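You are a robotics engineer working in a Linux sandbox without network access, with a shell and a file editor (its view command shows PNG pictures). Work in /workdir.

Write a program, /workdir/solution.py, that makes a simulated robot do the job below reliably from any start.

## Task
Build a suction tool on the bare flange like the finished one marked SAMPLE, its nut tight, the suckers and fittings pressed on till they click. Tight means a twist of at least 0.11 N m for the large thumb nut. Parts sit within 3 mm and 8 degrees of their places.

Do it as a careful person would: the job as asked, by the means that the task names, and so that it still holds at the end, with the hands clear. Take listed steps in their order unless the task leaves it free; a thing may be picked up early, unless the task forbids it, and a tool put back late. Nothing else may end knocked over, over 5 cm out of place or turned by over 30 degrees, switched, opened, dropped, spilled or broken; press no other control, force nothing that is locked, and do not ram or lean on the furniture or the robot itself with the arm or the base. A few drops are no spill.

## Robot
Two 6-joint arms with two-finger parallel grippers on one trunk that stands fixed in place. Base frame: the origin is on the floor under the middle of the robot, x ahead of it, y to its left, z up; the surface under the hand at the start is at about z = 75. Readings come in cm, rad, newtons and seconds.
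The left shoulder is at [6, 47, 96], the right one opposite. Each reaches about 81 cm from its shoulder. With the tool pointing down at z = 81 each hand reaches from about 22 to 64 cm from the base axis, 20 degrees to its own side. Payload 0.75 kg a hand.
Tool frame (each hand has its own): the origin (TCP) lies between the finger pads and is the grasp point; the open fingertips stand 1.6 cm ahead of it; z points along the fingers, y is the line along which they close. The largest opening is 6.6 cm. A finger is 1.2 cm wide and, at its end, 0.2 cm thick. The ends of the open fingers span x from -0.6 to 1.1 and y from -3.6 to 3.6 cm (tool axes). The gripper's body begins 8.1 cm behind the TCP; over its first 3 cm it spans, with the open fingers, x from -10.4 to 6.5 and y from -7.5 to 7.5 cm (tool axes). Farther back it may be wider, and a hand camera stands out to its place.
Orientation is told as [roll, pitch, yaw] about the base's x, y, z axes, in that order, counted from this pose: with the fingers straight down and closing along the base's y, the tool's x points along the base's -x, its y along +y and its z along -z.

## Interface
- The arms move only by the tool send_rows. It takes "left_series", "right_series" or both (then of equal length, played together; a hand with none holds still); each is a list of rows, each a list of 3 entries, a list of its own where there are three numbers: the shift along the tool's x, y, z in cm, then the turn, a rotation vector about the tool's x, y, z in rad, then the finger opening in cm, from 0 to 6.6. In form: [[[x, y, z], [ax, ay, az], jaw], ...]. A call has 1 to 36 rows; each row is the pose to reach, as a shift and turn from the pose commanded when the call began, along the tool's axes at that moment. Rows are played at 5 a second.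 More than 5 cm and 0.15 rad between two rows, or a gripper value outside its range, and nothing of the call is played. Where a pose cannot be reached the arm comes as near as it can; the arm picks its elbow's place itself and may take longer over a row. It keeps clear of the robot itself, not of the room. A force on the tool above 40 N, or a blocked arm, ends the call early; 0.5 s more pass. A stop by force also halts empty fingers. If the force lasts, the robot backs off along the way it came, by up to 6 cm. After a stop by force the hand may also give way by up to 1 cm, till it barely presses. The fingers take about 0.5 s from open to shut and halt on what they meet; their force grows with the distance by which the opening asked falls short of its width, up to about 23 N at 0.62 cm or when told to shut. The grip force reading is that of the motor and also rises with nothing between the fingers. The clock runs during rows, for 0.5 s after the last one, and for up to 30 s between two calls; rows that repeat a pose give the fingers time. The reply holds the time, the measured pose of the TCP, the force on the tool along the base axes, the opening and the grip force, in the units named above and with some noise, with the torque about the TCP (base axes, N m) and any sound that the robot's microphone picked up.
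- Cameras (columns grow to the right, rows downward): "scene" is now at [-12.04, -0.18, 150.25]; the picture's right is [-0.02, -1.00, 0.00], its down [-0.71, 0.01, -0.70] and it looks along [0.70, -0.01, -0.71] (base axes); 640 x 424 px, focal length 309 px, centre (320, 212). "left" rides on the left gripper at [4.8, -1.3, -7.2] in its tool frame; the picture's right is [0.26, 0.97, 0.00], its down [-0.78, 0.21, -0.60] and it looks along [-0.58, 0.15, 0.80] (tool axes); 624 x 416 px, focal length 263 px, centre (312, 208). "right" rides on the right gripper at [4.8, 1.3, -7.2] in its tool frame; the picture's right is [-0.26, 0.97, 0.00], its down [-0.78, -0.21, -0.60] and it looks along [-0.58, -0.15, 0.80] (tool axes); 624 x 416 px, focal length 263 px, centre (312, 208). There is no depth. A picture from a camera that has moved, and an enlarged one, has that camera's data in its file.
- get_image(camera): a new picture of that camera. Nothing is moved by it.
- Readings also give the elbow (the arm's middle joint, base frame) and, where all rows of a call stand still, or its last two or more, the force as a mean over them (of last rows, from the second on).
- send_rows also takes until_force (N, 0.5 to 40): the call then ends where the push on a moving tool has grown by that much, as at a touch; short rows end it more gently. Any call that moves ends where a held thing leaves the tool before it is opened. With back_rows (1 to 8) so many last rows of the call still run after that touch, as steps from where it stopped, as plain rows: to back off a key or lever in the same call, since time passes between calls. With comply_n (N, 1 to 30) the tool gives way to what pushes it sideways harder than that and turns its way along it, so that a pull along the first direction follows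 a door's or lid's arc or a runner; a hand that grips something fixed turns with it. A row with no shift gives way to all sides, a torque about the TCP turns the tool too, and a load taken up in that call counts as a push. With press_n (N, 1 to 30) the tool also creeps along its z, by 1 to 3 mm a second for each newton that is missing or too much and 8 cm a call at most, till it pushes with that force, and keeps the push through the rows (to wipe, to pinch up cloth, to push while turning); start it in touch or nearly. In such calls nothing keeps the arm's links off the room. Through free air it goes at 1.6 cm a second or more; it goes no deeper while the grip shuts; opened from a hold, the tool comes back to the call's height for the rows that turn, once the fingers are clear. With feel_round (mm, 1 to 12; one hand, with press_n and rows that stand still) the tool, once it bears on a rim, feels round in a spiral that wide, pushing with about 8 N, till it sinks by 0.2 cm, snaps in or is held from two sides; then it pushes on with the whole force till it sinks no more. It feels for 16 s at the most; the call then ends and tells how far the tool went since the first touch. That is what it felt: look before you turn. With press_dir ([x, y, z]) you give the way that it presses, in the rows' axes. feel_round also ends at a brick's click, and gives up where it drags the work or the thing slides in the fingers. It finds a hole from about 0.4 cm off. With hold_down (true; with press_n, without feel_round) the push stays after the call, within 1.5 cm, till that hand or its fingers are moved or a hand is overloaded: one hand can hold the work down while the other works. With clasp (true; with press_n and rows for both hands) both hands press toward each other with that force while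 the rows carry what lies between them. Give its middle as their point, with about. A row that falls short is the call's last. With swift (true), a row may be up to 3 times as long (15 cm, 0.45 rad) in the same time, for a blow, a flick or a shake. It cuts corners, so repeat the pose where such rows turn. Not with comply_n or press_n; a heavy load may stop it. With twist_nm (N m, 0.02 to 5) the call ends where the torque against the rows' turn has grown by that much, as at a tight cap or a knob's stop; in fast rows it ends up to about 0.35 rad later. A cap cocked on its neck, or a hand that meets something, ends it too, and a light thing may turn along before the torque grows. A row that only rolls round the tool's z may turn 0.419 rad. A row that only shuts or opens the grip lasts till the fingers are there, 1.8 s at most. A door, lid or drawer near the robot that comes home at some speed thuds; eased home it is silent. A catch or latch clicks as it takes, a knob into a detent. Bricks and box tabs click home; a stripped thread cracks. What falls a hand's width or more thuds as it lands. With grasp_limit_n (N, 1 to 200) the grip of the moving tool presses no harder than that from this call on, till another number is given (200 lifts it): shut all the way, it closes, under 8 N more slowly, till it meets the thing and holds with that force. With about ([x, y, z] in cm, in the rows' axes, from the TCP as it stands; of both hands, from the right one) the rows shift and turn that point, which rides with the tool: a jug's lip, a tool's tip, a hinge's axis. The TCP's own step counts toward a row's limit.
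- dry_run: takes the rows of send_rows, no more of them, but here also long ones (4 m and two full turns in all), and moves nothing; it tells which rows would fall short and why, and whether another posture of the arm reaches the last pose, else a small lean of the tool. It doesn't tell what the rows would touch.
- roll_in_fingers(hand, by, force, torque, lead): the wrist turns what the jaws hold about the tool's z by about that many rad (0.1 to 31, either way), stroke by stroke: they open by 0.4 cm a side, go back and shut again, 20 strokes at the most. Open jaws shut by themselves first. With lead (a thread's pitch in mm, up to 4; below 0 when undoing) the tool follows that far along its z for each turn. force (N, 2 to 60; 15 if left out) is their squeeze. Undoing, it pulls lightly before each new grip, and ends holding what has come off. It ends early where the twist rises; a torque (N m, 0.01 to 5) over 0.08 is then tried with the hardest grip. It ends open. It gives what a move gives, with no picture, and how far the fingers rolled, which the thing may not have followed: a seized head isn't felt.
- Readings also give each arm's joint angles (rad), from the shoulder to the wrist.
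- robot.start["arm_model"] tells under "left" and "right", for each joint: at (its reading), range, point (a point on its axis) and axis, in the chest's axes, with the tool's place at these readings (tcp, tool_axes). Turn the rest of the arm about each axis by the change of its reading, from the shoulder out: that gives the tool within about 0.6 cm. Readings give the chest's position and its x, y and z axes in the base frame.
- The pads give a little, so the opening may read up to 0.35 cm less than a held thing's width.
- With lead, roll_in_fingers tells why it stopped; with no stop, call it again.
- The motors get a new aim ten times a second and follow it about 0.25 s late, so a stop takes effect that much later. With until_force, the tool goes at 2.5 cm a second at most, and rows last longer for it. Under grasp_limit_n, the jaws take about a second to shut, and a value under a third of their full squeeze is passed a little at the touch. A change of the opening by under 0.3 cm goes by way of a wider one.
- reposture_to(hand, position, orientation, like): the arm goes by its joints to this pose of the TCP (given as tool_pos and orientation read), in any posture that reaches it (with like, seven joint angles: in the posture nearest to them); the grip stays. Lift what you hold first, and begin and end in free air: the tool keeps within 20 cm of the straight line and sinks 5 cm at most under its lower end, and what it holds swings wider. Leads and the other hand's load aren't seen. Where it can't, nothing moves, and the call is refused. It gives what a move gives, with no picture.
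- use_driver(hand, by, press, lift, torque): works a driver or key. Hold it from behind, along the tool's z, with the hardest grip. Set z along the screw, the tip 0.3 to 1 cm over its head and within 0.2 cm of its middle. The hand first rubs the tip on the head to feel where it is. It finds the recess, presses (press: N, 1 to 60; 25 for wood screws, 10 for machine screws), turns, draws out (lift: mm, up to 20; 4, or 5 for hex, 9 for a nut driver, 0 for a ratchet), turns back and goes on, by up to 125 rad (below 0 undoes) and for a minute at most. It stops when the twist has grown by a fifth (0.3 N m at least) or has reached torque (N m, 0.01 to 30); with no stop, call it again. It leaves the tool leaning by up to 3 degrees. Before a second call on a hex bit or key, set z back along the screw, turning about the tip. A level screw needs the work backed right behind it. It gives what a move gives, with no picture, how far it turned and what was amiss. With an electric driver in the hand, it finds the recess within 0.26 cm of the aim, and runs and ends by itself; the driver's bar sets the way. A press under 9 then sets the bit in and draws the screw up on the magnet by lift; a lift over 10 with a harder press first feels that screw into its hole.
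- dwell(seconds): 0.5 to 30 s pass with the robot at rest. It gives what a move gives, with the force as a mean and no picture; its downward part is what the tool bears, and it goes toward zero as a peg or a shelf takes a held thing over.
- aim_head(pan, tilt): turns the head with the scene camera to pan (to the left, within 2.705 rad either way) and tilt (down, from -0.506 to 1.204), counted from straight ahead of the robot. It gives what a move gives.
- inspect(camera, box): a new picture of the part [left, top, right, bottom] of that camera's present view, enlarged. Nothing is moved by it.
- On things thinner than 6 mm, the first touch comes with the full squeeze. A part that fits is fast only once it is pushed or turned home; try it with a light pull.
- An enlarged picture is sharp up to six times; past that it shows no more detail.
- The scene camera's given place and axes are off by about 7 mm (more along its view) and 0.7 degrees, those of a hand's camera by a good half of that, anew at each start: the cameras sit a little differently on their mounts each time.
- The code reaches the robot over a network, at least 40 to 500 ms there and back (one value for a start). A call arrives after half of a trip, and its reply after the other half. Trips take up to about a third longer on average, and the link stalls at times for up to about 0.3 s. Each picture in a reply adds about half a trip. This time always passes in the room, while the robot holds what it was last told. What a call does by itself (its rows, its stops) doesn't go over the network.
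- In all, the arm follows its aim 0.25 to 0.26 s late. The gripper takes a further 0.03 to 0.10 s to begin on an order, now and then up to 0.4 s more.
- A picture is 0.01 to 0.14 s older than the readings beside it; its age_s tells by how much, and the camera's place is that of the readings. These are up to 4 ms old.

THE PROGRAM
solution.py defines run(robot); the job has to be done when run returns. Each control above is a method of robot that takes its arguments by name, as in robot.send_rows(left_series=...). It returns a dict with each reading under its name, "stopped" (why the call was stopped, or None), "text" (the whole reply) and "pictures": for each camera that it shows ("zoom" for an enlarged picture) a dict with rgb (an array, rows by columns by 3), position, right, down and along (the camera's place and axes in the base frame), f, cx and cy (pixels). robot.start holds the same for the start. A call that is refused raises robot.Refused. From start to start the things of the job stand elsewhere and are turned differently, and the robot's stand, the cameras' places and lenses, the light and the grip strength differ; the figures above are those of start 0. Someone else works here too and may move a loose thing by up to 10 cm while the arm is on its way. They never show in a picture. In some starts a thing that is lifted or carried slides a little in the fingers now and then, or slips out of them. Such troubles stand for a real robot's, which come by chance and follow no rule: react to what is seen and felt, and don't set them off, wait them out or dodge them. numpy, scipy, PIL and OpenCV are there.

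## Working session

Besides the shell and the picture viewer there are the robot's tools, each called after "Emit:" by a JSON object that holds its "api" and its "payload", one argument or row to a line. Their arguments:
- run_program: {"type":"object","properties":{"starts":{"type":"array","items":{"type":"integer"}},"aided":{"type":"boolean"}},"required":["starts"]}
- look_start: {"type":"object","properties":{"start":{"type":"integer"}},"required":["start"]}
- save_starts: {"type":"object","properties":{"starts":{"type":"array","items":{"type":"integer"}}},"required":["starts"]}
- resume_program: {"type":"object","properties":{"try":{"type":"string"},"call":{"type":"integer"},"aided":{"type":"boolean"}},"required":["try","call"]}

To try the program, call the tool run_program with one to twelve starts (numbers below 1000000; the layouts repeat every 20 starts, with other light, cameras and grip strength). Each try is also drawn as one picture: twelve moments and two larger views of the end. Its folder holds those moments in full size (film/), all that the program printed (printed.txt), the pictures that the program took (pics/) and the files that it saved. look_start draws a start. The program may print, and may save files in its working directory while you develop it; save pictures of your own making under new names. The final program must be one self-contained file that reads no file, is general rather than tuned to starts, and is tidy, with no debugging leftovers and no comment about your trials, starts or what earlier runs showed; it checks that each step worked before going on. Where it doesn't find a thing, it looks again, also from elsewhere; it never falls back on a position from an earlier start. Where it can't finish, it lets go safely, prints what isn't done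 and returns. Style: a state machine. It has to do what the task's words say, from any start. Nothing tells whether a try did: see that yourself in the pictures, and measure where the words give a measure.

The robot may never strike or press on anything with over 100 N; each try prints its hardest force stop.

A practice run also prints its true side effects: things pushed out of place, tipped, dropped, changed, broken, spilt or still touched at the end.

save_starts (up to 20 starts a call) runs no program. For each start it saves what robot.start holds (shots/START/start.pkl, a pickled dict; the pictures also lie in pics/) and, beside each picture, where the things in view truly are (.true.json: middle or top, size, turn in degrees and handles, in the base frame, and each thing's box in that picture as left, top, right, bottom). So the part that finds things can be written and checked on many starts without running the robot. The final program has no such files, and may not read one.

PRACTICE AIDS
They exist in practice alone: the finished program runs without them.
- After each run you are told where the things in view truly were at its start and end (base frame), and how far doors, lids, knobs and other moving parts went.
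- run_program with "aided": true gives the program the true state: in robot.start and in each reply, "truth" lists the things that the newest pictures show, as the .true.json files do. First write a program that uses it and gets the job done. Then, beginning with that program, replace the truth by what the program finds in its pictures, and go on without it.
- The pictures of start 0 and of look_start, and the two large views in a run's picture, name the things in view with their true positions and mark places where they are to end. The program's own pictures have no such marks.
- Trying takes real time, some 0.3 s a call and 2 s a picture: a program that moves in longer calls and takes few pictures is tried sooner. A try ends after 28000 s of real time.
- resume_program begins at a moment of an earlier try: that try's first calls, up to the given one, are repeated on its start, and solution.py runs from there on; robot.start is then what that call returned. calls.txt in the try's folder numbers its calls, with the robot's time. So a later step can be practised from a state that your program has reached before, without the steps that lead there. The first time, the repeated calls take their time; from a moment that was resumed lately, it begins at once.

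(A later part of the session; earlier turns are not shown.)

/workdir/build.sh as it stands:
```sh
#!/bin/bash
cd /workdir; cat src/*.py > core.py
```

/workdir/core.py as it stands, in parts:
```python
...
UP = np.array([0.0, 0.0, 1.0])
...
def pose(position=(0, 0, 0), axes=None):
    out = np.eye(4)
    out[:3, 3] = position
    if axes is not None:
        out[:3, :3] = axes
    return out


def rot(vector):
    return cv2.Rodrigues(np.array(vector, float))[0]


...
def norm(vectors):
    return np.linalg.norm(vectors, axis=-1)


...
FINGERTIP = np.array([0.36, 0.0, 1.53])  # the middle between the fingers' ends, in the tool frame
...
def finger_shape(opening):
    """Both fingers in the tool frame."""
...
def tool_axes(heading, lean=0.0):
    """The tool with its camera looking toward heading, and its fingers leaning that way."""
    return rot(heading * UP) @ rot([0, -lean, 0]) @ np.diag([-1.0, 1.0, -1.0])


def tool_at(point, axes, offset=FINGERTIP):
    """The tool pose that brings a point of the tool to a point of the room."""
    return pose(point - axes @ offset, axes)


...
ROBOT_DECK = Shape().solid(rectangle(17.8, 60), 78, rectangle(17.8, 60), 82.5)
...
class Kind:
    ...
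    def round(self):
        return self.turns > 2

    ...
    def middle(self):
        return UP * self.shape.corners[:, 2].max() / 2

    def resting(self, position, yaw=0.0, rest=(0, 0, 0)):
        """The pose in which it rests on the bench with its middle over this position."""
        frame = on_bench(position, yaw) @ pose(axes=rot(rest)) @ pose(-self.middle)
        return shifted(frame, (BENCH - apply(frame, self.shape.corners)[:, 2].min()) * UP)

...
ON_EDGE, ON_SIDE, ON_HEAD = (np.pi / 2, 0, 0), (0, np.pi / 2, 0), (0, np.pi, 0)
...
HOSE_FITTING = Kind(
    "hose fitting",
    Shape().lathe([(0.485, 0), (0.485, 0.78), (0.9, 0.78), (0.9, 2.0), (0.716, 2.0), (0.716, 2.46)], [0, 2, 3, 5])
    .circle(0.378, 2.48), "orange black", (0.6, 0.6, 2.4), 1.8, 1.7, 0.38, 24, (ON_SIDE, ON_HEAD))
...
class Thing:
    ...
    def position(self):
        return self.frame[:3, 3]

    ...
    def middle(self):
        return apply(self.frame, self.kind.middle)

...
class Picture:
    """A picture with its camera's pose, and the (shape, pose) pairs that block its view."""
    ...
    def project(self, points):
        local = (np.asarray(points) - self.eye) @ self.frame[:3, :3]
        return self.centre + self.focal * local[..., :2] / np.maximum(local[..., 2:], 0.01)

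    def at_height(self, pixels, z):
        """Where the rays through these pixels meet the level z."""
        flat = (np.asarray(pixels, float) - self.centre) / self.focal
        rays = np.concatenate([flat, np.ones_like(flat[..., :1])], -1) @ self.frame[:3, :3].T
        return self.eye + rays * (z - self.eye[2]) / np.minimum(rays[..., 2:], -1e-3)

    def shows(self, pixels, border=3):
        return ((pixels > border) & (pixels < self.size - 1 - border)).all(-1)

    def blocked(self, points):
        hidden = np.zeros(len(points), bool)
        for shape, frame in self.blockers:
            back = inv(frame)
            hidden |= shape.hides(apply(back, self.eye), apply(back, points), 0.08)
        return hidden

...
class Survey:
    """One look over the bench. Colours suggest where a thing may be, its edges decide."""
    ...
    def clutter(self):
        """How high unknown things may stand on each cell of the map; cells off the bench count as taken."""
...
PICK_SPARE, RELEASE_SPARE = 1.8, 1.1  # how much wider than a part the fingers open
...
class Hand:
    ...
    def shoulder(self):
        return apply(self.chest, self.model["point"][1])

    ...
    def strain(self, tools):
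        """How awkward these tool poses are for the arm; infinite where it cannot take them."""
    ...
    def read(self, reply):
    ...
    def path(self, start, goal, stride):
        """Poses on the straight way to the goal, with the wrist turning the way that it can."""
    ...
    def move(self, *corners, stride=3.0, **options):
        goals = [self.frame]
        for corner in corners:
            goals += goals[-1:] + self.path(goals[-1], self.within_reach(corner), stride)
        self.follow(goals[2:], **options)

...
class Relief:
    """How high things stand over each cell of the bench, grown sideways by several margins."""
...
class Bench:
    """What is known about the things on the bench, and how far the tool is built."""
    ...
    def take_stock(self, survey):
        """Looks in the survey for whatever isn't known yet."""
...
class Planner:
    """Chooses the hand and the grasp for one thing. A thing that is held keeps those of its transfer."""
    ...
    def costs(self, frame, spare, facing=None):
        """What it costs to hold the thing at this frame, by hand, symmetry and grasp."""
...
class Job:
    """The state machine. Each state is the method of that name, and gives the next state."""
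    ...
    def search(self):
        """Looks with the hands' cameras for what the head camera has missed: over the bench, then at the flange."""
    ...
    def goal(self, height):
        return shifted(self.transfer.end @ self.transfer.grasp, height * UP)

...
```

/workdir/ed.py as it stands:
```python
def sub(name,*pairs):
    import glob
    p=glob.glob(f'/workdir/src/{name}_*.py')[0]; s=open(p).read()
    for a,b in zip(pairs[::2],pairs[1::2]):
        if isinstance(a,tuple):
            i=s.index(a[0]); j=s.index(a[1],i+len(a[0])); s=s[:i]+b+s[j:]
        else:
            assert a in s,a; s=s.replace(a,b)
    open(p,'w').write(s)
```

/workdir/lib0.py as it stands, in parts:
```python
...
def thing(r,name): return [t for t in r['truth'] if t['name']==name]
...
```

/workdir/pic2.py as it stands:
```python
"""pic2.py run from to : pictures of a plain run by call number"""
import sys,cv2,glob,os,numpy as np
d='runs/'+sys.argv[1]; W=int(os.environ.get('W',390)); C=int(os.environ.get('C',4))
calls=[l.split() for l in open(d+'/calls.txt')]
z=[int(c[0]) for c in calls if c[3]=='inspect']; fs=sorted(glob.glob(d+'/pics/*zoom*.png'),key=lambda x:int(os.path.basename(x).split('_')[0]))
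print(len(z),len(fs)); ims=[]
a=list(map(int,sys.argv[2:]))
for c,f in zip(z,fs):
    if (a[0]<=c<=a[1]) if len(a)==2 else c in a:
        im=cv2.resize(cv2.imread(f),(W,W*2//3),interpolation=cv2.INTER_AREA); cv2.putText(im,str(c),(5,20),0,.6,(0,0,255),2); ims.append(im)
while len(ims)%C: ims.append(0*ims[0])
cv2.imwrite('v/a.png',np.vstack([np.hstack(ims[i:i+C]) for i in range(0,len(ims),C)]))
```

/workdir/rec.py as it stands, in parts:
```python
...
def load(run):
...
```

View /workdir/v/b.png

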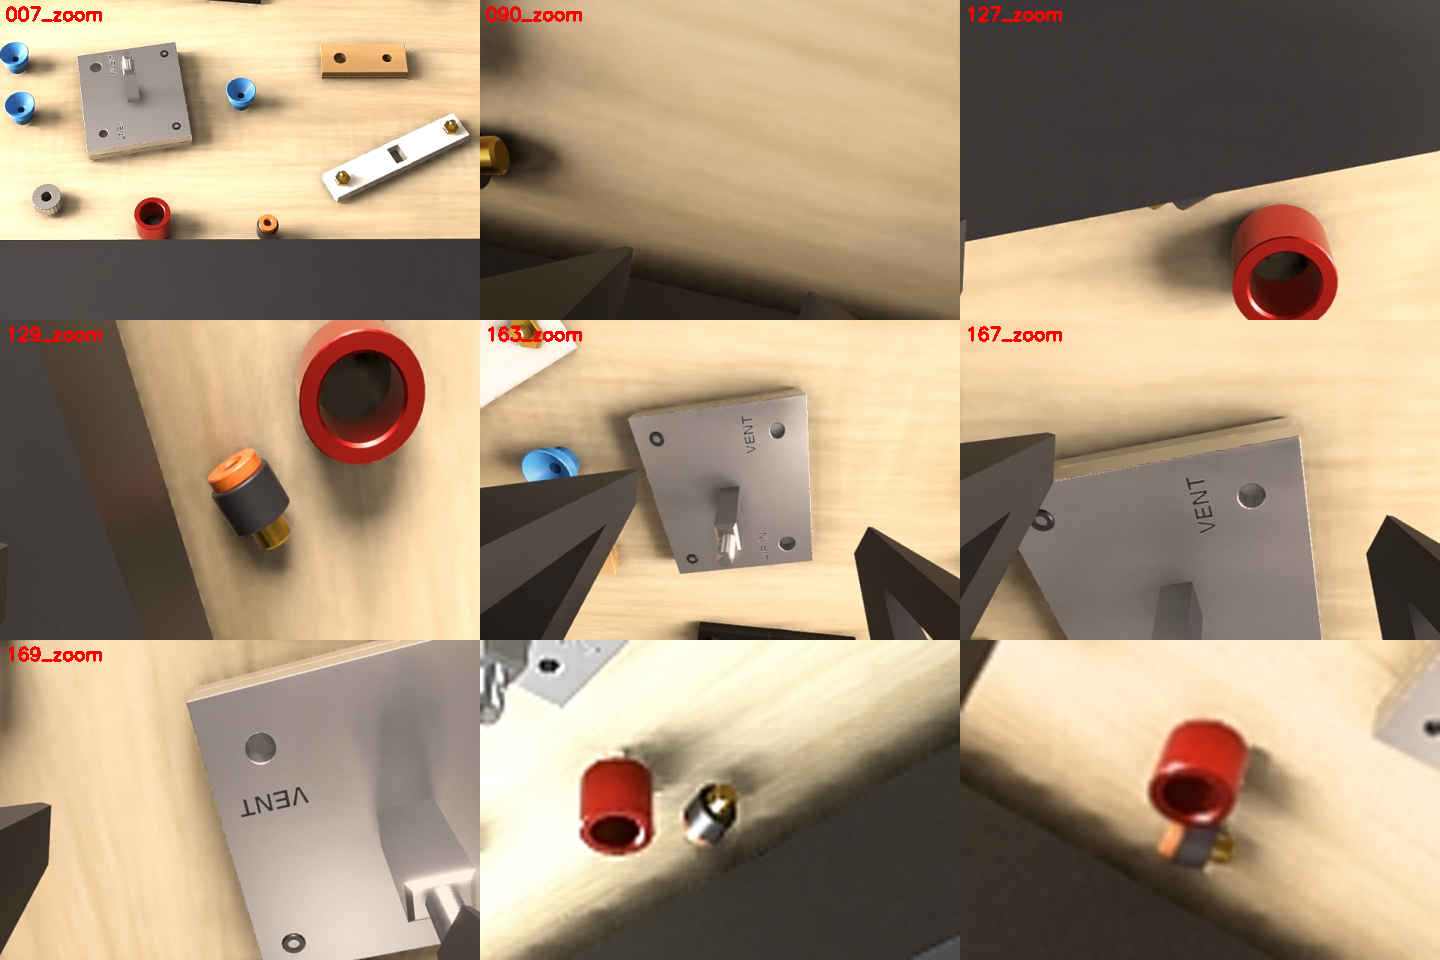

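```bash
cd /workdir; awk '{printf "%s:%s:%s ", $1,$2,substr($4,1,4)} NR==175{exit}' runs/054_start235/calls.txt; W=310 C=5 python pic2.py 054_start235 36 150
```

```text
1:3.5:send 2:7.3:send 3:8.5:aim_ 4:8.6:get_ 5:8.7:insp 6:8.8:insp 7:8.9:insp 8:9.1:insp 9:9.2:insp 10:9.3:insp 11:21.8:send 12:21.9:get_ 13:22.1:insp 14:25.6:send 15:25.7:get_ 16:25.9:insp 17:29.4:send 18:29.5:insp 19:33.1:send 20:33.2:insp 21:36.7:send 22:36.8:insp 23:41.8:send 24:47.1:send 25:47.2:get_ 26:47.4:insp 27:50.9:send 28:51.0:get_ 29:51.3:insp 30:54.9:send 31:55.0:insp 32:58.5:send 33:58.6:insp 34:62.2:send 35:62.3:insp 36:68.2:send 37:73.2:send 38:73.4:insp 39:75.5:send 40:75.6:insp 41:77.2:send 42:78.4:send 43:80.2:send 44:81.6:send 45:81.7:insp 46:85.1:send 47:85.2:insp 48:86.5:send 49:89.1:send 50:90.9:send 51:93.9:send 52:95.0:aim_ 53:95.1:get_ 54:95.2:insp 55:95.4:insp 56:95.5:insp 57:95.6:insp 58:95.8:insp 59:95.9:insp 60:101.4:send 61:101.7:insp 62:102.8:send 63:104.6:send 64:105.6:send 65:107.4:send 66:109.0:send 67:109.1:insp 68:112.2:send 69:112.3:insp 70:114.7:send 71:114.7:insp 72:116.3:send 73:117.5:send 74:120.0:send 75:121.5:send 76:121.5:insp 77:124.5:send 78:124.6:insp 79:125.8:send 80:127.8:send 81:128.8:send 82:130.8:send 83:132.4:send 84:132.5:insp 85:136.1:send 86:136.2:insp 87:138.5:send 88:138.6:insp 89:140.3:send 90:141.5:send 91:144.4:send 92:145.8:send 93:145.9:insp 94:149.9:send 95:150.0:insp 96:151.8:send 97:154.0:send 98:154.9:send 99:156.3:send 100:157.9:send 101:158.0:insp 102:161.7:send 103:161.8:insp 104:163.9:send 105:164.0:insp 106:165.5:send 107:166.9:send 108:168.9:send 109:170.3:send 110:170.4:insp 111:174.2:send 112:174.2:insp 113:174.5:insp 114:176.1:send 115:176.2:insp 116:176.4:insp 117:178.2:send 118:178.3:insp 119:178.5:insp 120:180.2:send 121:181.0:send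 122:183.2:send 123:184.8:send 124:188.9:send 125:189.0:insp 126:191.3:send 127:191.3:insp 128:192.9:send 129:194.1:send 130:196.7:send 131:198.1:send 132:198.2:insp 133:202.0:send 134:202.1:insp 135:202.3:insp 136:203.7:send 137:203.8:insp 138:204.0:insp 139:205.2:send 140:206.2:send 141:207.2:send 142:208.6:send 143:209.6:send 144:209.7:insp 145:209.9:insp 146:211.2:send 147:212.8:send 148:212.9:insp 149:213.2:insp 150:214.4:send 151:215.4:send 152:216.4:send 153:217.2:send 154:219.0:send 155:220.6:send 156:224.0:send 157:224.1:insp 158:226.2:send 159:230.5:send 160:231.5:aim_ 161:231.6:get_ 162:231.8:insp 163:231.9:insp 164:232.0:insp 165:232.2:insp 166:232.3:insp 167:232.4:insp 168:243.9:send 169:244.0:insp 170:248.1:send 171:248.2:insp 172:254.1:send 173:254.2:insp 174:256.5:send 175:256.6:insp 197 197
```

View /workdir/v/a.png

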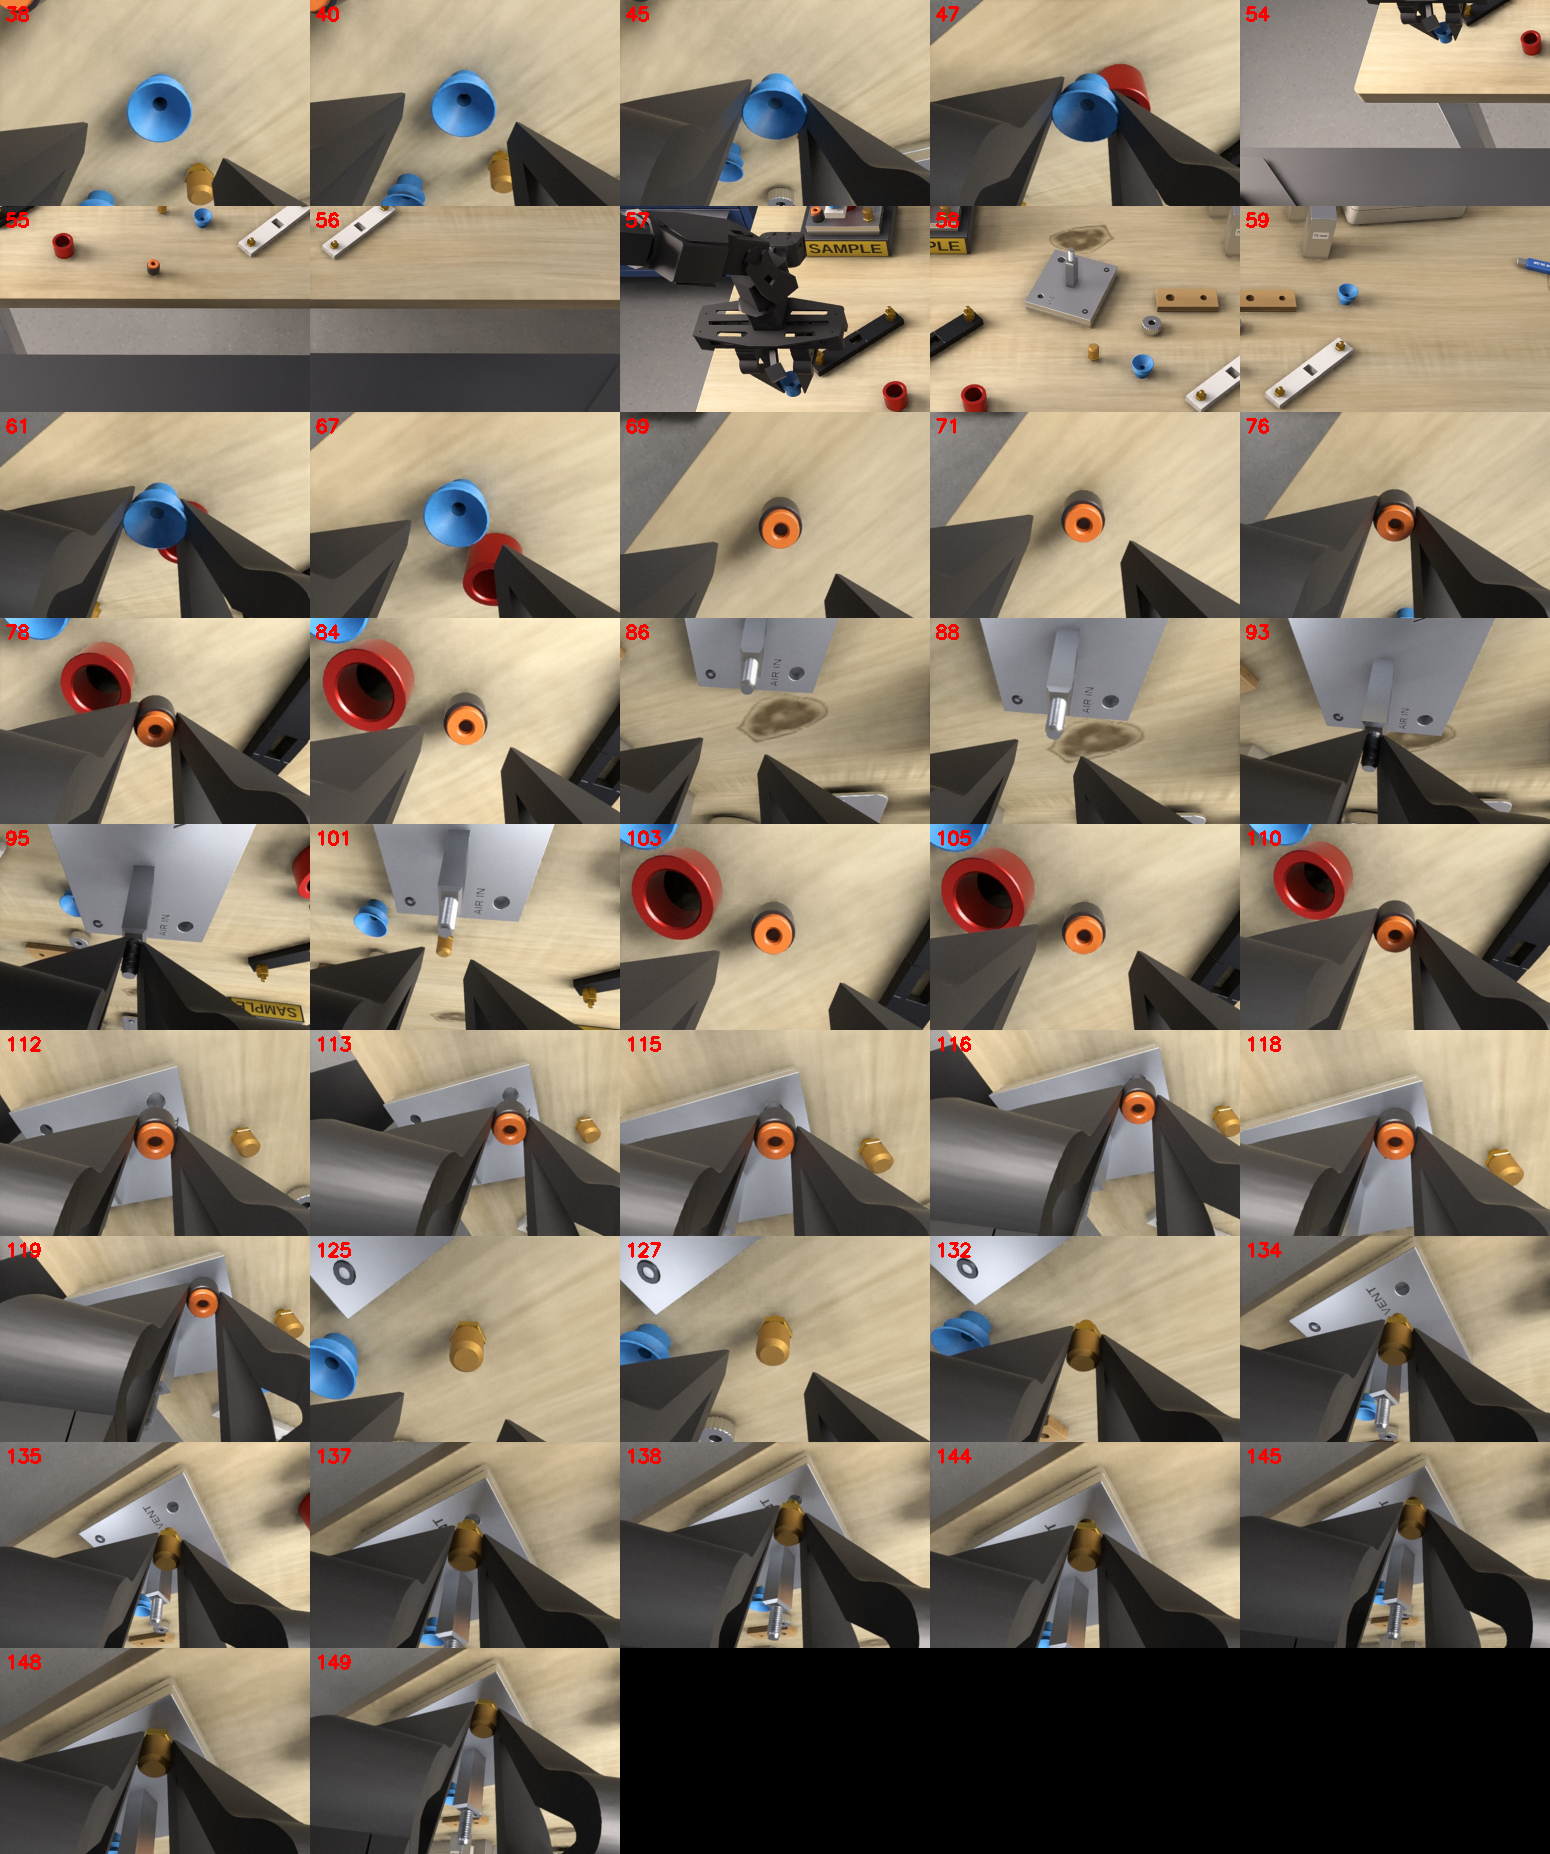

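Emit:
{"api": "save_starts", "payload": {
  "starts": [229,235]
}}

```text
shots/229: start.pkl, pics/000_scene.true.json, pics/000_right.true.json, pics/000_left.true.json
shots/235: start.pkl, pics/000_scene.true.json, pics/000_right.true.json, pics/000_left.true.json
```

```bash
cd /workdir; cat > sv.py <<'E'
import os; os.environ['OMP_NUM_THREADS']='1'
import sys,json,glob,cv2,numpy as np
from core import *
np.set_printoptions(precision=2,suppress=True,linewidth=200)
def shots(run):
    d='runs/'+run
    calls=[l.split() for l in open(d+'/calls.txt')]
    z=[int(c[0]) for c in calls if c[3]=='inspect']; fs=sorted(glob.glob(d+'/pics/*zoom*.png'),key=lambda x:int(os.path.basename(x).split('_')[0]))
    return dict(zip(z,fs))
def shot(f):
    s=json.load(open(f[:-4]+'.json')); s['rgb']=cv2.imread(f)[...,::-1]; return s
if __name__=='__main__':
    S=shots(sys.argv[1])
    for c in map(int,sys.argv[2:]):
        sv=Survey([Picture(shot(S[c+i])) for i in range(6)]); b=Bench(); b.take_stock(sv)
        print(c,b.sample is not None,[(t.kind.name[:5],t.position[:2].round(1).tolist(),int(t.doubtful)) for t in [b.flange]+b.loose if t])
        h=sv.clutter(); m=sv.map.rgb[...,::-1].copy(); m2=m.copy(); m2[h>0]=m2[h>0]//2+np.uint8([0,0,127]); m2[sv.known>0]//=2
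        cv2.imwrite(f'v/s{c}.png',np.hstack([m,m2]))
E
python sv.py 054_start235 5 162; W=390 C=4 python pic2.py 054_start235 6 157 163 169 171 173 175 180
```

```text
5 False [('flang', [57.2, 1.9], 0), ('black', [47.6, 19.5], 0), ('white', [42.6, -18.1], 0), ('red c', [40.3, 7.5], 0), ('sucke', [55.5, -24.7], 0), ('sucke', [43.2, -7.0], 0), ('sucke', [40.9, 0.5], 0), ('sucke', [53.4, 33.8], 0), ('hose ', [34.4, 0.4], 0), ('silen', [45.4, -0.9], 0), ('thumb', [50.4, -8.5], 0)]
162 False [('flang', [36.6, 0.2], 0), ('black', [47.6, 19.5], 0), ('white', [42.6, -18.1], 0), ('red c', [38.2, 12.0], 0), ('sucke', [43.2, -7.0], 0), ('sucke', [55.5, -24.7], 0), ('sucke', [35.3, 12.9], 0), ('sucke', [53.4, 33.8], 0), ('silen', [64.7, 27.0], 1), ('thumb', [50.4, -8.5], 0)]
197 197
```

View /workdir/v/a.png

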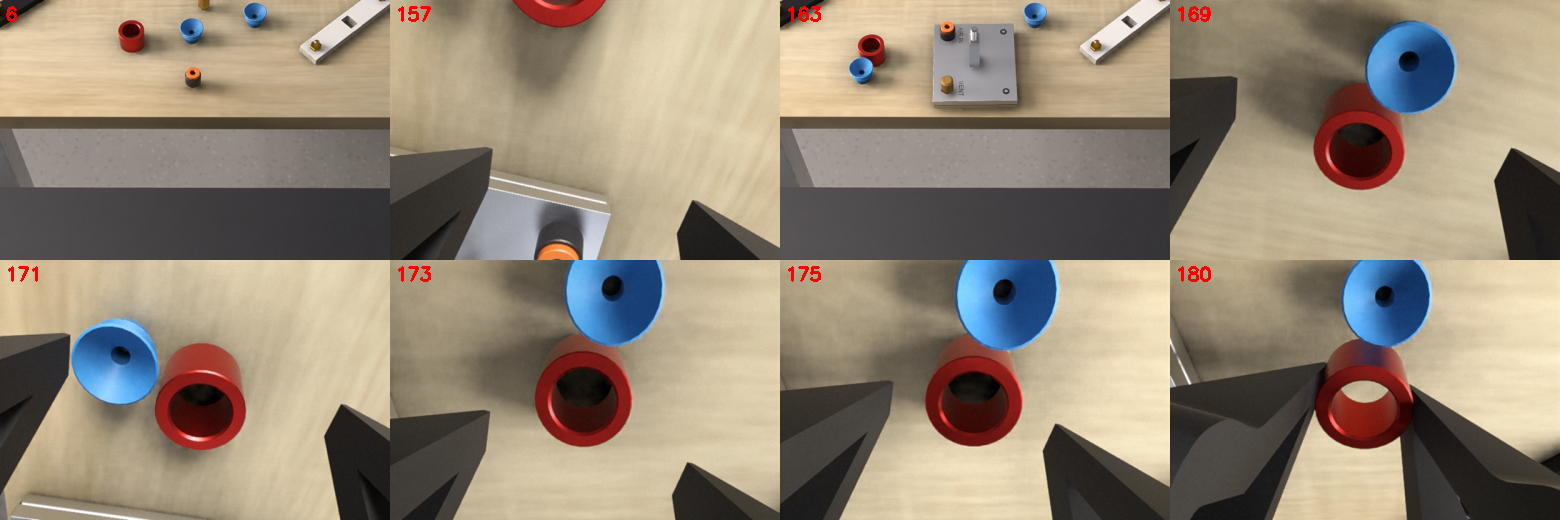

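View /workdir/v/s5.png

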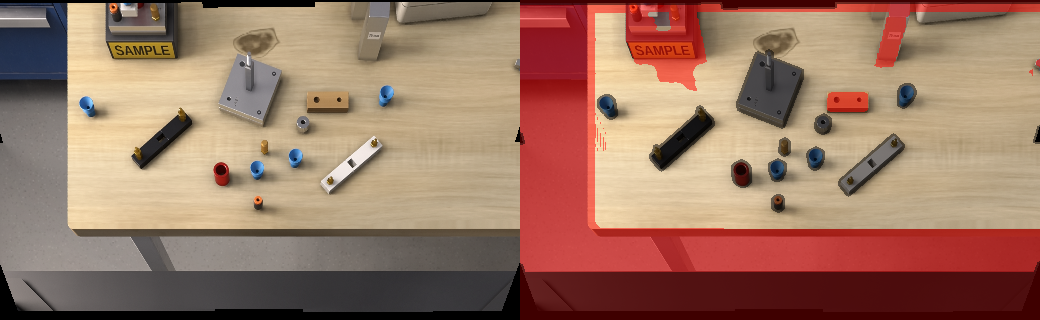

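```bash
cd /workdir; python - <<'E'
from sv import *
S=shots('054_start235')
for c in (35,38,40,45,47,61,67):
    p=Picture(shot(S[c])); rgb=p.rgb.astype(int)
    red=(rgb[...,0]>2.2*rgb[...,1])&(rgb[...,0]>2.2*rgb[...,2])&(rgb[...,0]>70)&(abs(rgb[...,1]-rgb[...,2])<12); blue=(rgb[...,2]>1.6*rgb[...,0])&(rgb[...,2]>90)
    f=lambda m,z: p.at_height(np.median(np.argwhere(m),0)[::-1],z) if m.sum()>50 else None
    print(c,p.eye,'red',f(red,76.2),'blue',f(blue,76.8),f(blue,78.5), 'collar0 px',p.project(np.array([39.9,8.7,76.2])),p.size)
E
ls runs/054_start235/film; ls runs/054_start235/pics | grep -E "left|right" | grep png | head
```

```text
35 [46.78 -3.8  91.47] red None blue None None collar0 px [1118.24 -488.11] [624 416]
38 [36.43  6.31 88.82] red None blue [40.39  1.66 76.8 ] [39.83  2.32 78.5 ] collar0 px [ 607.82 -112.27] [624 416]
40 [36.63  6.06 86.02] red None blue [40.36  1.36 76.8 ] [39.67  2.23 78.5 ] collar0 px [ 614.27 -120.68] [624 416]
45 [37.02  5.99 85.5 ] red None blue [41.47 -0.05 76.8 ] [40.6   1.13 78.5 ] collar0 px [ 580.2  -141.09] [624 416]
47 [30.58 17.96 85.6 ] red [36.59 16.04 76.2 ] blue [35.7  13.52 76.8 ] [34.71 14.37 78.5 ] collar0 px [251.44 321.82] [624 416]
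61 [30.73 18.1  84.82] red [39.28 12.67 76.2 ] blue [35.53 13.5  76.8 ] [34.51 14.47 78.5 ] collar0 px [260.82 320.14] [624 416]
67 [30.96 17.91 86.33] red [38.08 13.53 76.2 ] blue [34.86 14.05 76.8 ] [34.16 14.74 78.5 ] collar0 px [238.2  396.74] [624 416]
00_0s.png
01_42s.png
02_78s.png
03_101s.png
04_144s.png
05_207s.png
06_276s.png
07_382s.png
08_525s.png
09_614s.png
10_718s.png
11_819s.png
000_left.png
000_right.png
014_left.png
017_left.png
031_right.png
034_right.png
```

```bash
cd /workdir; grep -n "def gripper_points" -B32 -A22 src/b_shapes.py; sed -n 254,275p src/b_shapes.py; grep -n "class Thing" -A32 src/*.py | cut -d- -f3-; grep -n "def tool_a" -A8 src/a_geometry.py; grep -n "by_edge\|\.width" src/*.py | cut -c1-170; cat rec.py | head -50
```

```text
109-def cross_arm_shape(hole, shoulder):
110-    shape = Shape().prism(rectangle(6.8, 1.3), 0.01, 0.99).outline(rectangle(*hole), 1.0, 0.15)
111-    for at in ((-PIN_SPAN, 0), (PIN_SPAN, 0)):
112-        shape.prism(polygon(0.64, 6, at), 1.0, shoulder)
113-        shape.lathe([(0.3, shoulder), (0.3, shoulder + 0.68), (0.2, shoulder + 0.8)], [0, 1, 2], at)
114-    return shape
115-
116-
117-FINGERTIP = np.array([0.36, 0.0, 1.53])  # the middle between the fingers' ends, in the tool frame
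118-
119-
120-@lru_cache(maxsize=64)
121-def finger_shape(opening):
122-    """Both fingers in the tool frame."""
123-    shape = Shape()
124-    for sign in (1, -1):
125-        def placed(points, sign=sign):
126-            return (np.array(points) + [0, opening / 2, 0]) * [1, sign, 1]
127-
128-        def slab(x_back, x_front, y_inner, y_outer, z):
129-            return [[x, y, z] for x in (x_back, x_front) for y in (y_inner, y_outer)]
130-
131-        shape.line(*placed([[0.852, 0.427, 1.317], [1.67, 1.933, -2.5]]), 0.15)
132-        shape.line(*placed([[0.83, 0.01, 1.52], [-0.151, 0.01, 1.526]]), 0.07)
133-        shape.line(*placed([[-0.151, 0.01, 1.526], [-2.153, 0.568, -4.0]]), 0.2)
134-        waist = slab(-2.15, 1.9, 0.57, 2.75, -4.0)
135-        shape.solids.append(placed(slab(-0.15, 0.88, 0.0, 0.15, 1.53) + waist))
136-        shape.solids.append(placed(waist + slab(-2.5, 2.5, 0.7, 2.9, -5.2) + slab(-2.5, 2.5, 0.7, 2.9, -6.0)
137-                                   + slab(-2.5, 1.6, 0.9, 2.9, -8.1)))
138-    return shape
139-
140-
141:def gripper_points(opening):
142-    """Points on the outside of the whole gripper, in the tool frame."""
143-    def box(xs, ys, zs, spacing):
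144-        axes = [np.linspace(low, high, int(np.ceil((high - low) / spacing)) + 1) for low, high in (xs, ys)]
145-        return np.stack(np.meshgrid(*axes, zs), -1).reshape(-1, 3)
146-
147-    sections = np.array([[0, -0.15, 0.88, 0, 0.2], [5.5, -2.2, 2.6, 0.6, 2.7], [6.8, -2.6, 3.2, 0.7, 2.9]])
148-    finger = []
149-    for back in (0, 0.7, 1.4, 2.1, 3.0, 4.2, 5.5, 6.8):
150-        x0, x1, y0, y1 = (np.interp(back, sections[:, 0], column) for column in sections.T[1:])
151-        finger.append(box((x0, x1), (opening / 2 + y0, opening / 2 + y1), [1.53 - back], 1.1 + 0.1 * back))
152-    finger = np.vstack(finger)
153-    rail, camera = box((-2.4, 2.4), (-7.5, 7.5), [-8.1], 1.7), box((3.0, 6.5), (-2.7, 2.7), [-6.9], 1.8)
154-    bracket = box((-11.5, -3.0), (-2.4, 2.4), [-10.6], 1.7)
155-    return np.vstack([finger, finger * [1, -1, 1], rail, camera, bracket])
156-
157-
158-def tool_axes(heading, lean=0.0):
159-    """The tool with its camera looking toward heading, and its fingers leaning that way."""
160-    return rot(heading * UP) @ rot([0, -lean, 0]) @ np.diag([-1.0, 1.0, -1.0])
161-
162-
163-def tool_at(point, axes, offset=FINGERTIP):
    "red", (1.4, 1.4, 1.3), 3.0, 1.2, 0.4, 24, (ON_SIDE,))
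BLACK_ARM = Kind(
    "black cross arm", cross_arm_shape((0.82, 0.57), 2.4),
    "black", (6.8, 1.3, 0.6), 2.6, 0.55, 0.3, 2, ((2.03, 0, 0), ON_EDGE))
WHITE_ARM = Kind(
    "white cross arm", cross_arm_shape((0.57, 0.82), 1.4),
    "grey", (6.8, 1.3, 0.9), 2.6, 0.55, 0.3, 2, ((2.31, 0, 0), ON_EDGE))
NUT = Kind(
    "thumb nut",
    Shape().lathe([(0.72, 0.01), (0.72, 0.4), (1.19, 0.4), (1.19, 1.38)], [0, 3]).circle(0.45, 1.4).circle(0.45, 0),
    "grey", (1.1, 1.1, 1.3), 2.45, 0.9, 0.55, 24, (ON_HEAD, ON_SIDE))
SUCKER = Kind(
    "sucker",
    Shape().lathe([(0.863, 0), (0.863, 0.914), (1.218, 1.218), (0.863, 1.52), (1.37, 2.08), (1.284, 2.13)], [0, 2, 4, 5]),
    "blue", (1.2, 1.2, 1.5), 2.45, 1.5, 0.9, 24, ((0, 1.29, 0), ON_HEAD))
FLANGE_WITH_NUT = replace(FLANGE, width=NUT.width, weight=5.5)


@dataclass(eq=False)
class Step:
    name: str
    kind: Kind
src/b_shapes.py:320:class Thing:
    kind: Kind
    shape: Shape
    frame: np.ndarray
    doubtful: bool = False  # whether it needs a closer look before it is picked

    @property
    def position(self):
        return self.frame[:3, 3]

    @property
    def middle(self):
        return apply(self.frame, self.kind.middle)

    @property
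    def corners(self):
        return apply(self.frame, self.shape.corners)

    @property
    def upright(self):
        return tilt(self.frame) < 0.5


src/b_shapes.py:269:FLANGE_WITH_NUT = replace(FLANGE, width=NUT.width, weight=5.5)
src/e_hand.py:43:        self.width = 0.0           # of what the fingers took last
src/e_hand.py:299:        return max(self.width - 0.9, 0.3) < self.opening < self.width + 0.4
src/e_hand.py:302:        self.width = width or kind.width
src/e_hand.py:303:        self.set_jaw(*(self.width + np.array([0.8, 0.4, 0.0, -0.4])), 0, 0)
src/f_planning.py:197:            self.hands, self.grasps, self.width = [holding.hand], holding.grasp[None], holding.width
src/f_planning.py:199:            self.hands, self.grasps, self.width = hands, self.kind.grasps, self.kind.width
src/f_planning.py:201:            self.hands, self.grasps, self.width = hands, EDGE_GRASPS, ARM_THICKNESS
src/f_planning.py:202:        self.by_edge = self.width != self.kind.width
src/f_planning.py:210:        if self.by_edge:
src/f_planning.py:215:        points = apply_each(tools[usable], gripper_points(self.width + spare))
src/f_planning.py:230:        return Transfer(total.min(), self.thing, self.hands[hand], self.grasps[grasp], self.width,
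src/f_planning.py:252:            if self.by_edge:
src/g_job.py:166:        self.travel(hand, shifted(drawn_back(thing.frame @ transfer.grasp, 2.2), 2.8 * UP), transfer.width + PICK_SPARE)
src/g_job.py:176:        hand.grip(thing.kind, transfer.width)
src/g_job.py:242:        opening = NUT.width + 2
src/g_job.py:550:        hand.let_go(thing.kind.width + 0.6)
src/g_job.py:559:        self.hand.let_go(self.transfer.width + RELEASE_SPARE, push)
src/g_job.py:622:            cant = 0.03 if hand.width == thing.kind.width else swing
"""dev only: records every call of a try, for offline study"""
import pickle,glob,os,time,numpy as np,cv2
class Rec:
    def __init__(s,robot):
        s._r=robot; s.start=robot.start; s.Refused=robot.Refused
        s.f=open('log.pkl','wb'); s._put('start',{},robot.start)
    def _put(s,name,kw,r):
        r=dict(r); r['pictures']={c:{k:v for k,v in p.items() if k!='rgb'} for c,p in r.get('pictures',{}).items()}
        pickle.dump((name,kw,r),s.f); s.f.flush()
    def note(s,**kw):
        pickle.dump(('note',kw,{'pictures':{}}),s.f); s.f.flush()
    def __getattr__(s,name):
        def f(**kw):
            try: r=getattr(s._r,name)(**kw)
            except s.Refused as e:
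                s._put(name,kw,{'refused':str(e)}); raise
            s._put(name,kw,r); return r
        return f
class Pic(dict):
    def __missing__(s,k):
        if k=='rgb': return np.ascontiguousarray(cv2.imread(s['file'])[...,::-1])
        raise KeyError(k)
def folder(run):
    return glob.glob(f'/workdir/runs/{int(run):03d}_*')[0] if str(run).isdigit() else run
def load(run):
    d=folder(run); out=[]
    with open(d+'/log.pkl','rb') as f:
        while True:
            try: out.append(pickle.load(f))
            except EOFError: break
    files=sorted(glob.glob(d+'/pics/*.png'),key=lambda x:int(os.path.basename(x).split('_')[0]))
    by={}
    for x in files: by.setdefault(os.path.basename(x)[:-4].split('_')[1],[]).append(x)
    for c in by:
        users=[r for n,kw,r in out if c in r['pictures']]
        fs=by[c][len(by[c])-len(users):]
        for r,x in zip(users,fs): r['pictures'][c]=Pic(r['pictures'][c],file=x)
    return out
```

```bash
cd /workdir; python - <<'E'
from ed import sub
sub('b','''        return np.array(grasps)

''','''        return np.array(grasps)

    @cached_property
    def end_grasps(self):
        """The tool poses that hold a round part by its two ends."""
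        return np.array([tool_at(self.middle, rot([quarter, 0, 0]) @ tool_axes(0), FINGERTIP - 0.4 * UP)
                         for quarter in (np.pi / 2, -np.pi / 2)])

''')
sub('f','''        self.by_edge = self.width != self.kind.width
''','''        self.by_edge = self.width != self.kind.width and not self.kind.round
''','''self.costs(thing.frame, PICK_SPARE)

''','''self.costs(thing.frame, PICK_SPARE)
        if self.kind.round and not thing.upright and np.isinf(self.at_start).all():
            self.grasps, self.width = self.kind.end_grasps, 2 * self.kind.middle[2]
            self.at_start = self.costs(thing.frame, PICK_SPARE)

''')
sub('g','''        self.hand.move(self.goal(-0.45), stride=0.25, push=0)
''','''        if self.height < 1.25:
            self.hand.move(self.goal(-0.45), stride=0.25, push=0)
''')
E
./build.sh; cat > t_deck.py <<'E'
from sv import *
import pickle,types
st=pickle.load(open('shots/229/start.pkl','rb')); R=types.SimpleNamespace(start=st,Refused=KeyError)
j=Job(R); S=shots('054_start229'); sv=Survey([Picture(shot(S[77+i])) for i in range(6)]); b=j.bench; b.take_stock(sv); b.clutter=Relief(heights=sv.clutter())
if __name__=='__main__':
  print([(t.kind.name[:5],t.position[:2].round(1).tolist(),int(t.doubtful)) for t in [b.flange]+b.loose if t])
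  for y in (4.2,-5,-15):
    for x in (19,19.7,20.4,21.1,22,23):
        out=[]
        for yaw in (0,.8,1.4,1.57,2.3,3.14,4.7):
            t=Thing(HOSE_FITTING,HOSE_FITTING.shape,HOSE_FITTING.resting([x,y,0],yaw,ON_SIDE)); b.loose.append(t)
            p=Planner(b,j.hands,t); out.append('%5.1f%s'%(p.at_start.min(),' e'[int(p.width>2)])); b.loose.pop()
        print(y,x,*out)
E
python t_deck.py; grep -h "release" runs/04[0-9]*/dev.txt | head -3
```

```text
[('flang', [34.1, 0.8], 0), ('black', [48.2, 4.7], 0), ('white', [28.7, -13.7], 0), ('red c', [22.3, 7.3], 0), ('sucke', [32.7, -9.4], 0), ('sucke', [29.5, 31.8], 0), ('sucke', [33.2, 19.8], 0), ('sucke', [38.8, 21.0], 0), ('silen', [26.5, -23.9], 0), ('thumb', [24.4, 16.5], 0)]
4.2 19  32.2    infe   infe   infe   infe   infe   infe
4.2 19.7   infe   infe   infe   infe   infe  27.6    infe
4.2 20.4   infe   infe   infe   infe   infe   infe   infe
4.2 21.1   infe   infe   infe   infe   infe   infe   infe
4.2 22   infe   infe  20.7   20.8    infe   infe  20.8 
4.2 23   infe   7.5e  12.3   12.4    5.8    infe  10.2 
-5 19  13.6    infe   infe   infe   infe   infe   infe
-5 19.7   3.7    infe  25.4e   7.4e   infe   6.1    7.4e
-5 20.4   2.8   16.6    7.4e   5.0e   infe   3.7    5.0e
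-5 21.1   1.9    6.9    5.0e   3.2e  16.9    2.2    3.2e
-5 22   1.5    4.0   20.4   20.8    4.8    1.8   20.8 
-5 23   1.4    2.3   10.2   10.2    3.9    1.6   10.2 
-15 19  13.6    infe   infe   infe   infe   infe   infe
-15 19.7   3.7    infe  25.4e   7.4e   infe   6.1    7.4e
-15 20.4   2.8   27.6    7.4e   5.0e   infe   3.7    5.0e
-15 21.1   2.0    7.1    5.0e   3.3e   8.1    2.3    3.3e
-15 22   1.4    4.0   20.4   20.8    4.7    1.7   20.8 
-15 23   1.1    2.3   10.2   10.2    3.8    1.4   10.2 
  release 49 [-0.13  0.17 -0.01] [0.2 0.1 0.3] Fz 13.6
  release 67 [ 0.14 -0.1   0.06] [-0.4  0.4 -0.1] Fz 4.8
  release 100 [ 0.05 -0.09 -0.  ] [-0.3  0.3  1.6] Fz -1.4
```

```bash
cd /workdir; python - <<'E'
import glob,re,numpy as np
out=[]
for f in glob.glob('runs/0[2-5]*/dev.txt'):
    t=open(f).read()
    s=re.search(r"stock \w+ \[\('flang', \[([-\d.]+), ([-\d.]+)\]",t); o=re.findall(r"origin \[\s*([-\d.]+)\s+([-\d.]+).*?TRUE fla \[([-\d.]+), ([-\d.]+)\]",t)
    if s and len(o)==2 and t.count('stock',0,t.rfind('origin'))==1:
        o=np.array(o,float); out.append([float(s[1])-o[0,2],o[0,0],o[1,0]])
a=np.array(out); print(len(a),a.mean(0),a.std(0)); m=a[:,1:].mean(1); print(np.polyfit(m,a[:,0],1),(a[:,0]-m).mean(),(a[:,0]-m).std(),abs(a[:,0]-m).max(),abs(a[:,0]).max())
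E
python - <<'E'
import os; os.chdir('/workdir')
from t_deck import *
strip=np.array([[x,y,76] for x in (19,20,21.5) for y in np.arange(-36,37,2.)])
def cover(view):
    x,y,heading=view; tot=0
    for h in j.hands:
        side=np.sign(h.shoulder[1]); fr=pose([x,side*y,96],tool_axes(side*heading,-0.1))
        if not np.isfinite(h.strain(fr[None]))[0]: return None
        p=Picture(st['pictures'][h.side],fr@h.mount,[(finger_shape(6.6),fr),(ROBOT_DECK,pose())]); ok=True
        for d in ([0,1.3,0],[0,-1.3,0],[1.3,0,0],[-.5,0,0]): ok=ok&p.shows(p.project(strip+d),15)&~p.blocked(strip+d)
        tot=tot+ok*1*(norm(strip-p.eye)<48)
    return tot
old=sum(c for c in map(cover,((30, 8, -0.3), (44, 14, -0.4), (36, 26, 0.3), (46, 16, -2.6))) if c is not None); print(old.reshape(3,-1))
res=[]
for x in (22,24,26,28,30,34):
  for y in (8,14,20,26):
    for hd in (-3,-2.8,-2.6,-2.3,-2,-1.57,-1,3.14):
        c=cover((x,y,hd))
        if c is not None: res.append(((c>0).sum(),c.sum(),x,y,hd))
res.sort(reverse=True); print(res[:8]); print(cover(res[0][2:]).reshape(3,-1))
E
```

```text
122 [ 0.14836066 -0.20581967  0.40434426] [0.96727042 1.23434979 1.23931101]
[0.76795995 0.07213119] 0.049098360655737375 0.4837092069441708 0.9199999999999999 3.0
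[[0 0 0 0 0 0 0 0 0 0 0 0 1 1 1 2 2 2 2 2 2 2 1 1 1 0 0 0 0 0 0 0 0 0 0 0 0]
 [0 0 0 0 0 0 0 0 0 0 0 0 1 1 1 2 2 2 2 2 2 2 1 1 1 0 0 0 0 0 0 0 0 0 0 0 0]
 [0 0 0 0 0 0 0 0 0 0 0 0 1 1 2 2 2 2 2 2 2 2 2 1 1 0 0 0 0 0 0 0 0 0 0 0 0]]
[(np.int64(111), np.int64(180), 22, 14, 3.14), (np.int64(111), np.int64(162), 22, 20, 3.14), (np.int64(111), np.int64(144), 22, 26, 3.14), (np.int64(109), np.int64(171), 24, 14, 3.14), (np.int64(109), np.int64(153), 22, 20, -3), (np.int64(108), np.int64(137), 22, 26, -3), (np.int64(106), np.int64(153), 24, 20, 3.14), (np.int64(105), np.int64(132), 26, 26, -2.3)]
[[1 1 1 1 1 1 1 2 2 2 2 2 2 2 2 2 2 2 2 2 2 2 2 2 2 2 2 2 2 2 1 1 1 1 1 1 1]
 [1 1 1 1 1 1 1 2 2 2 2 2 2 2 2 2 2 2 2 2 2 2 2 2 2 2 2 2 2 2 1 1 1 1 1 1 1]
 [1 1 1 1 1 1 1 2 2 2 2 2 2 2 2 2 2 2 2 2 2 2 2 2 2 2 2 2 2 2 1 1 1 1 1 1 1]]
```

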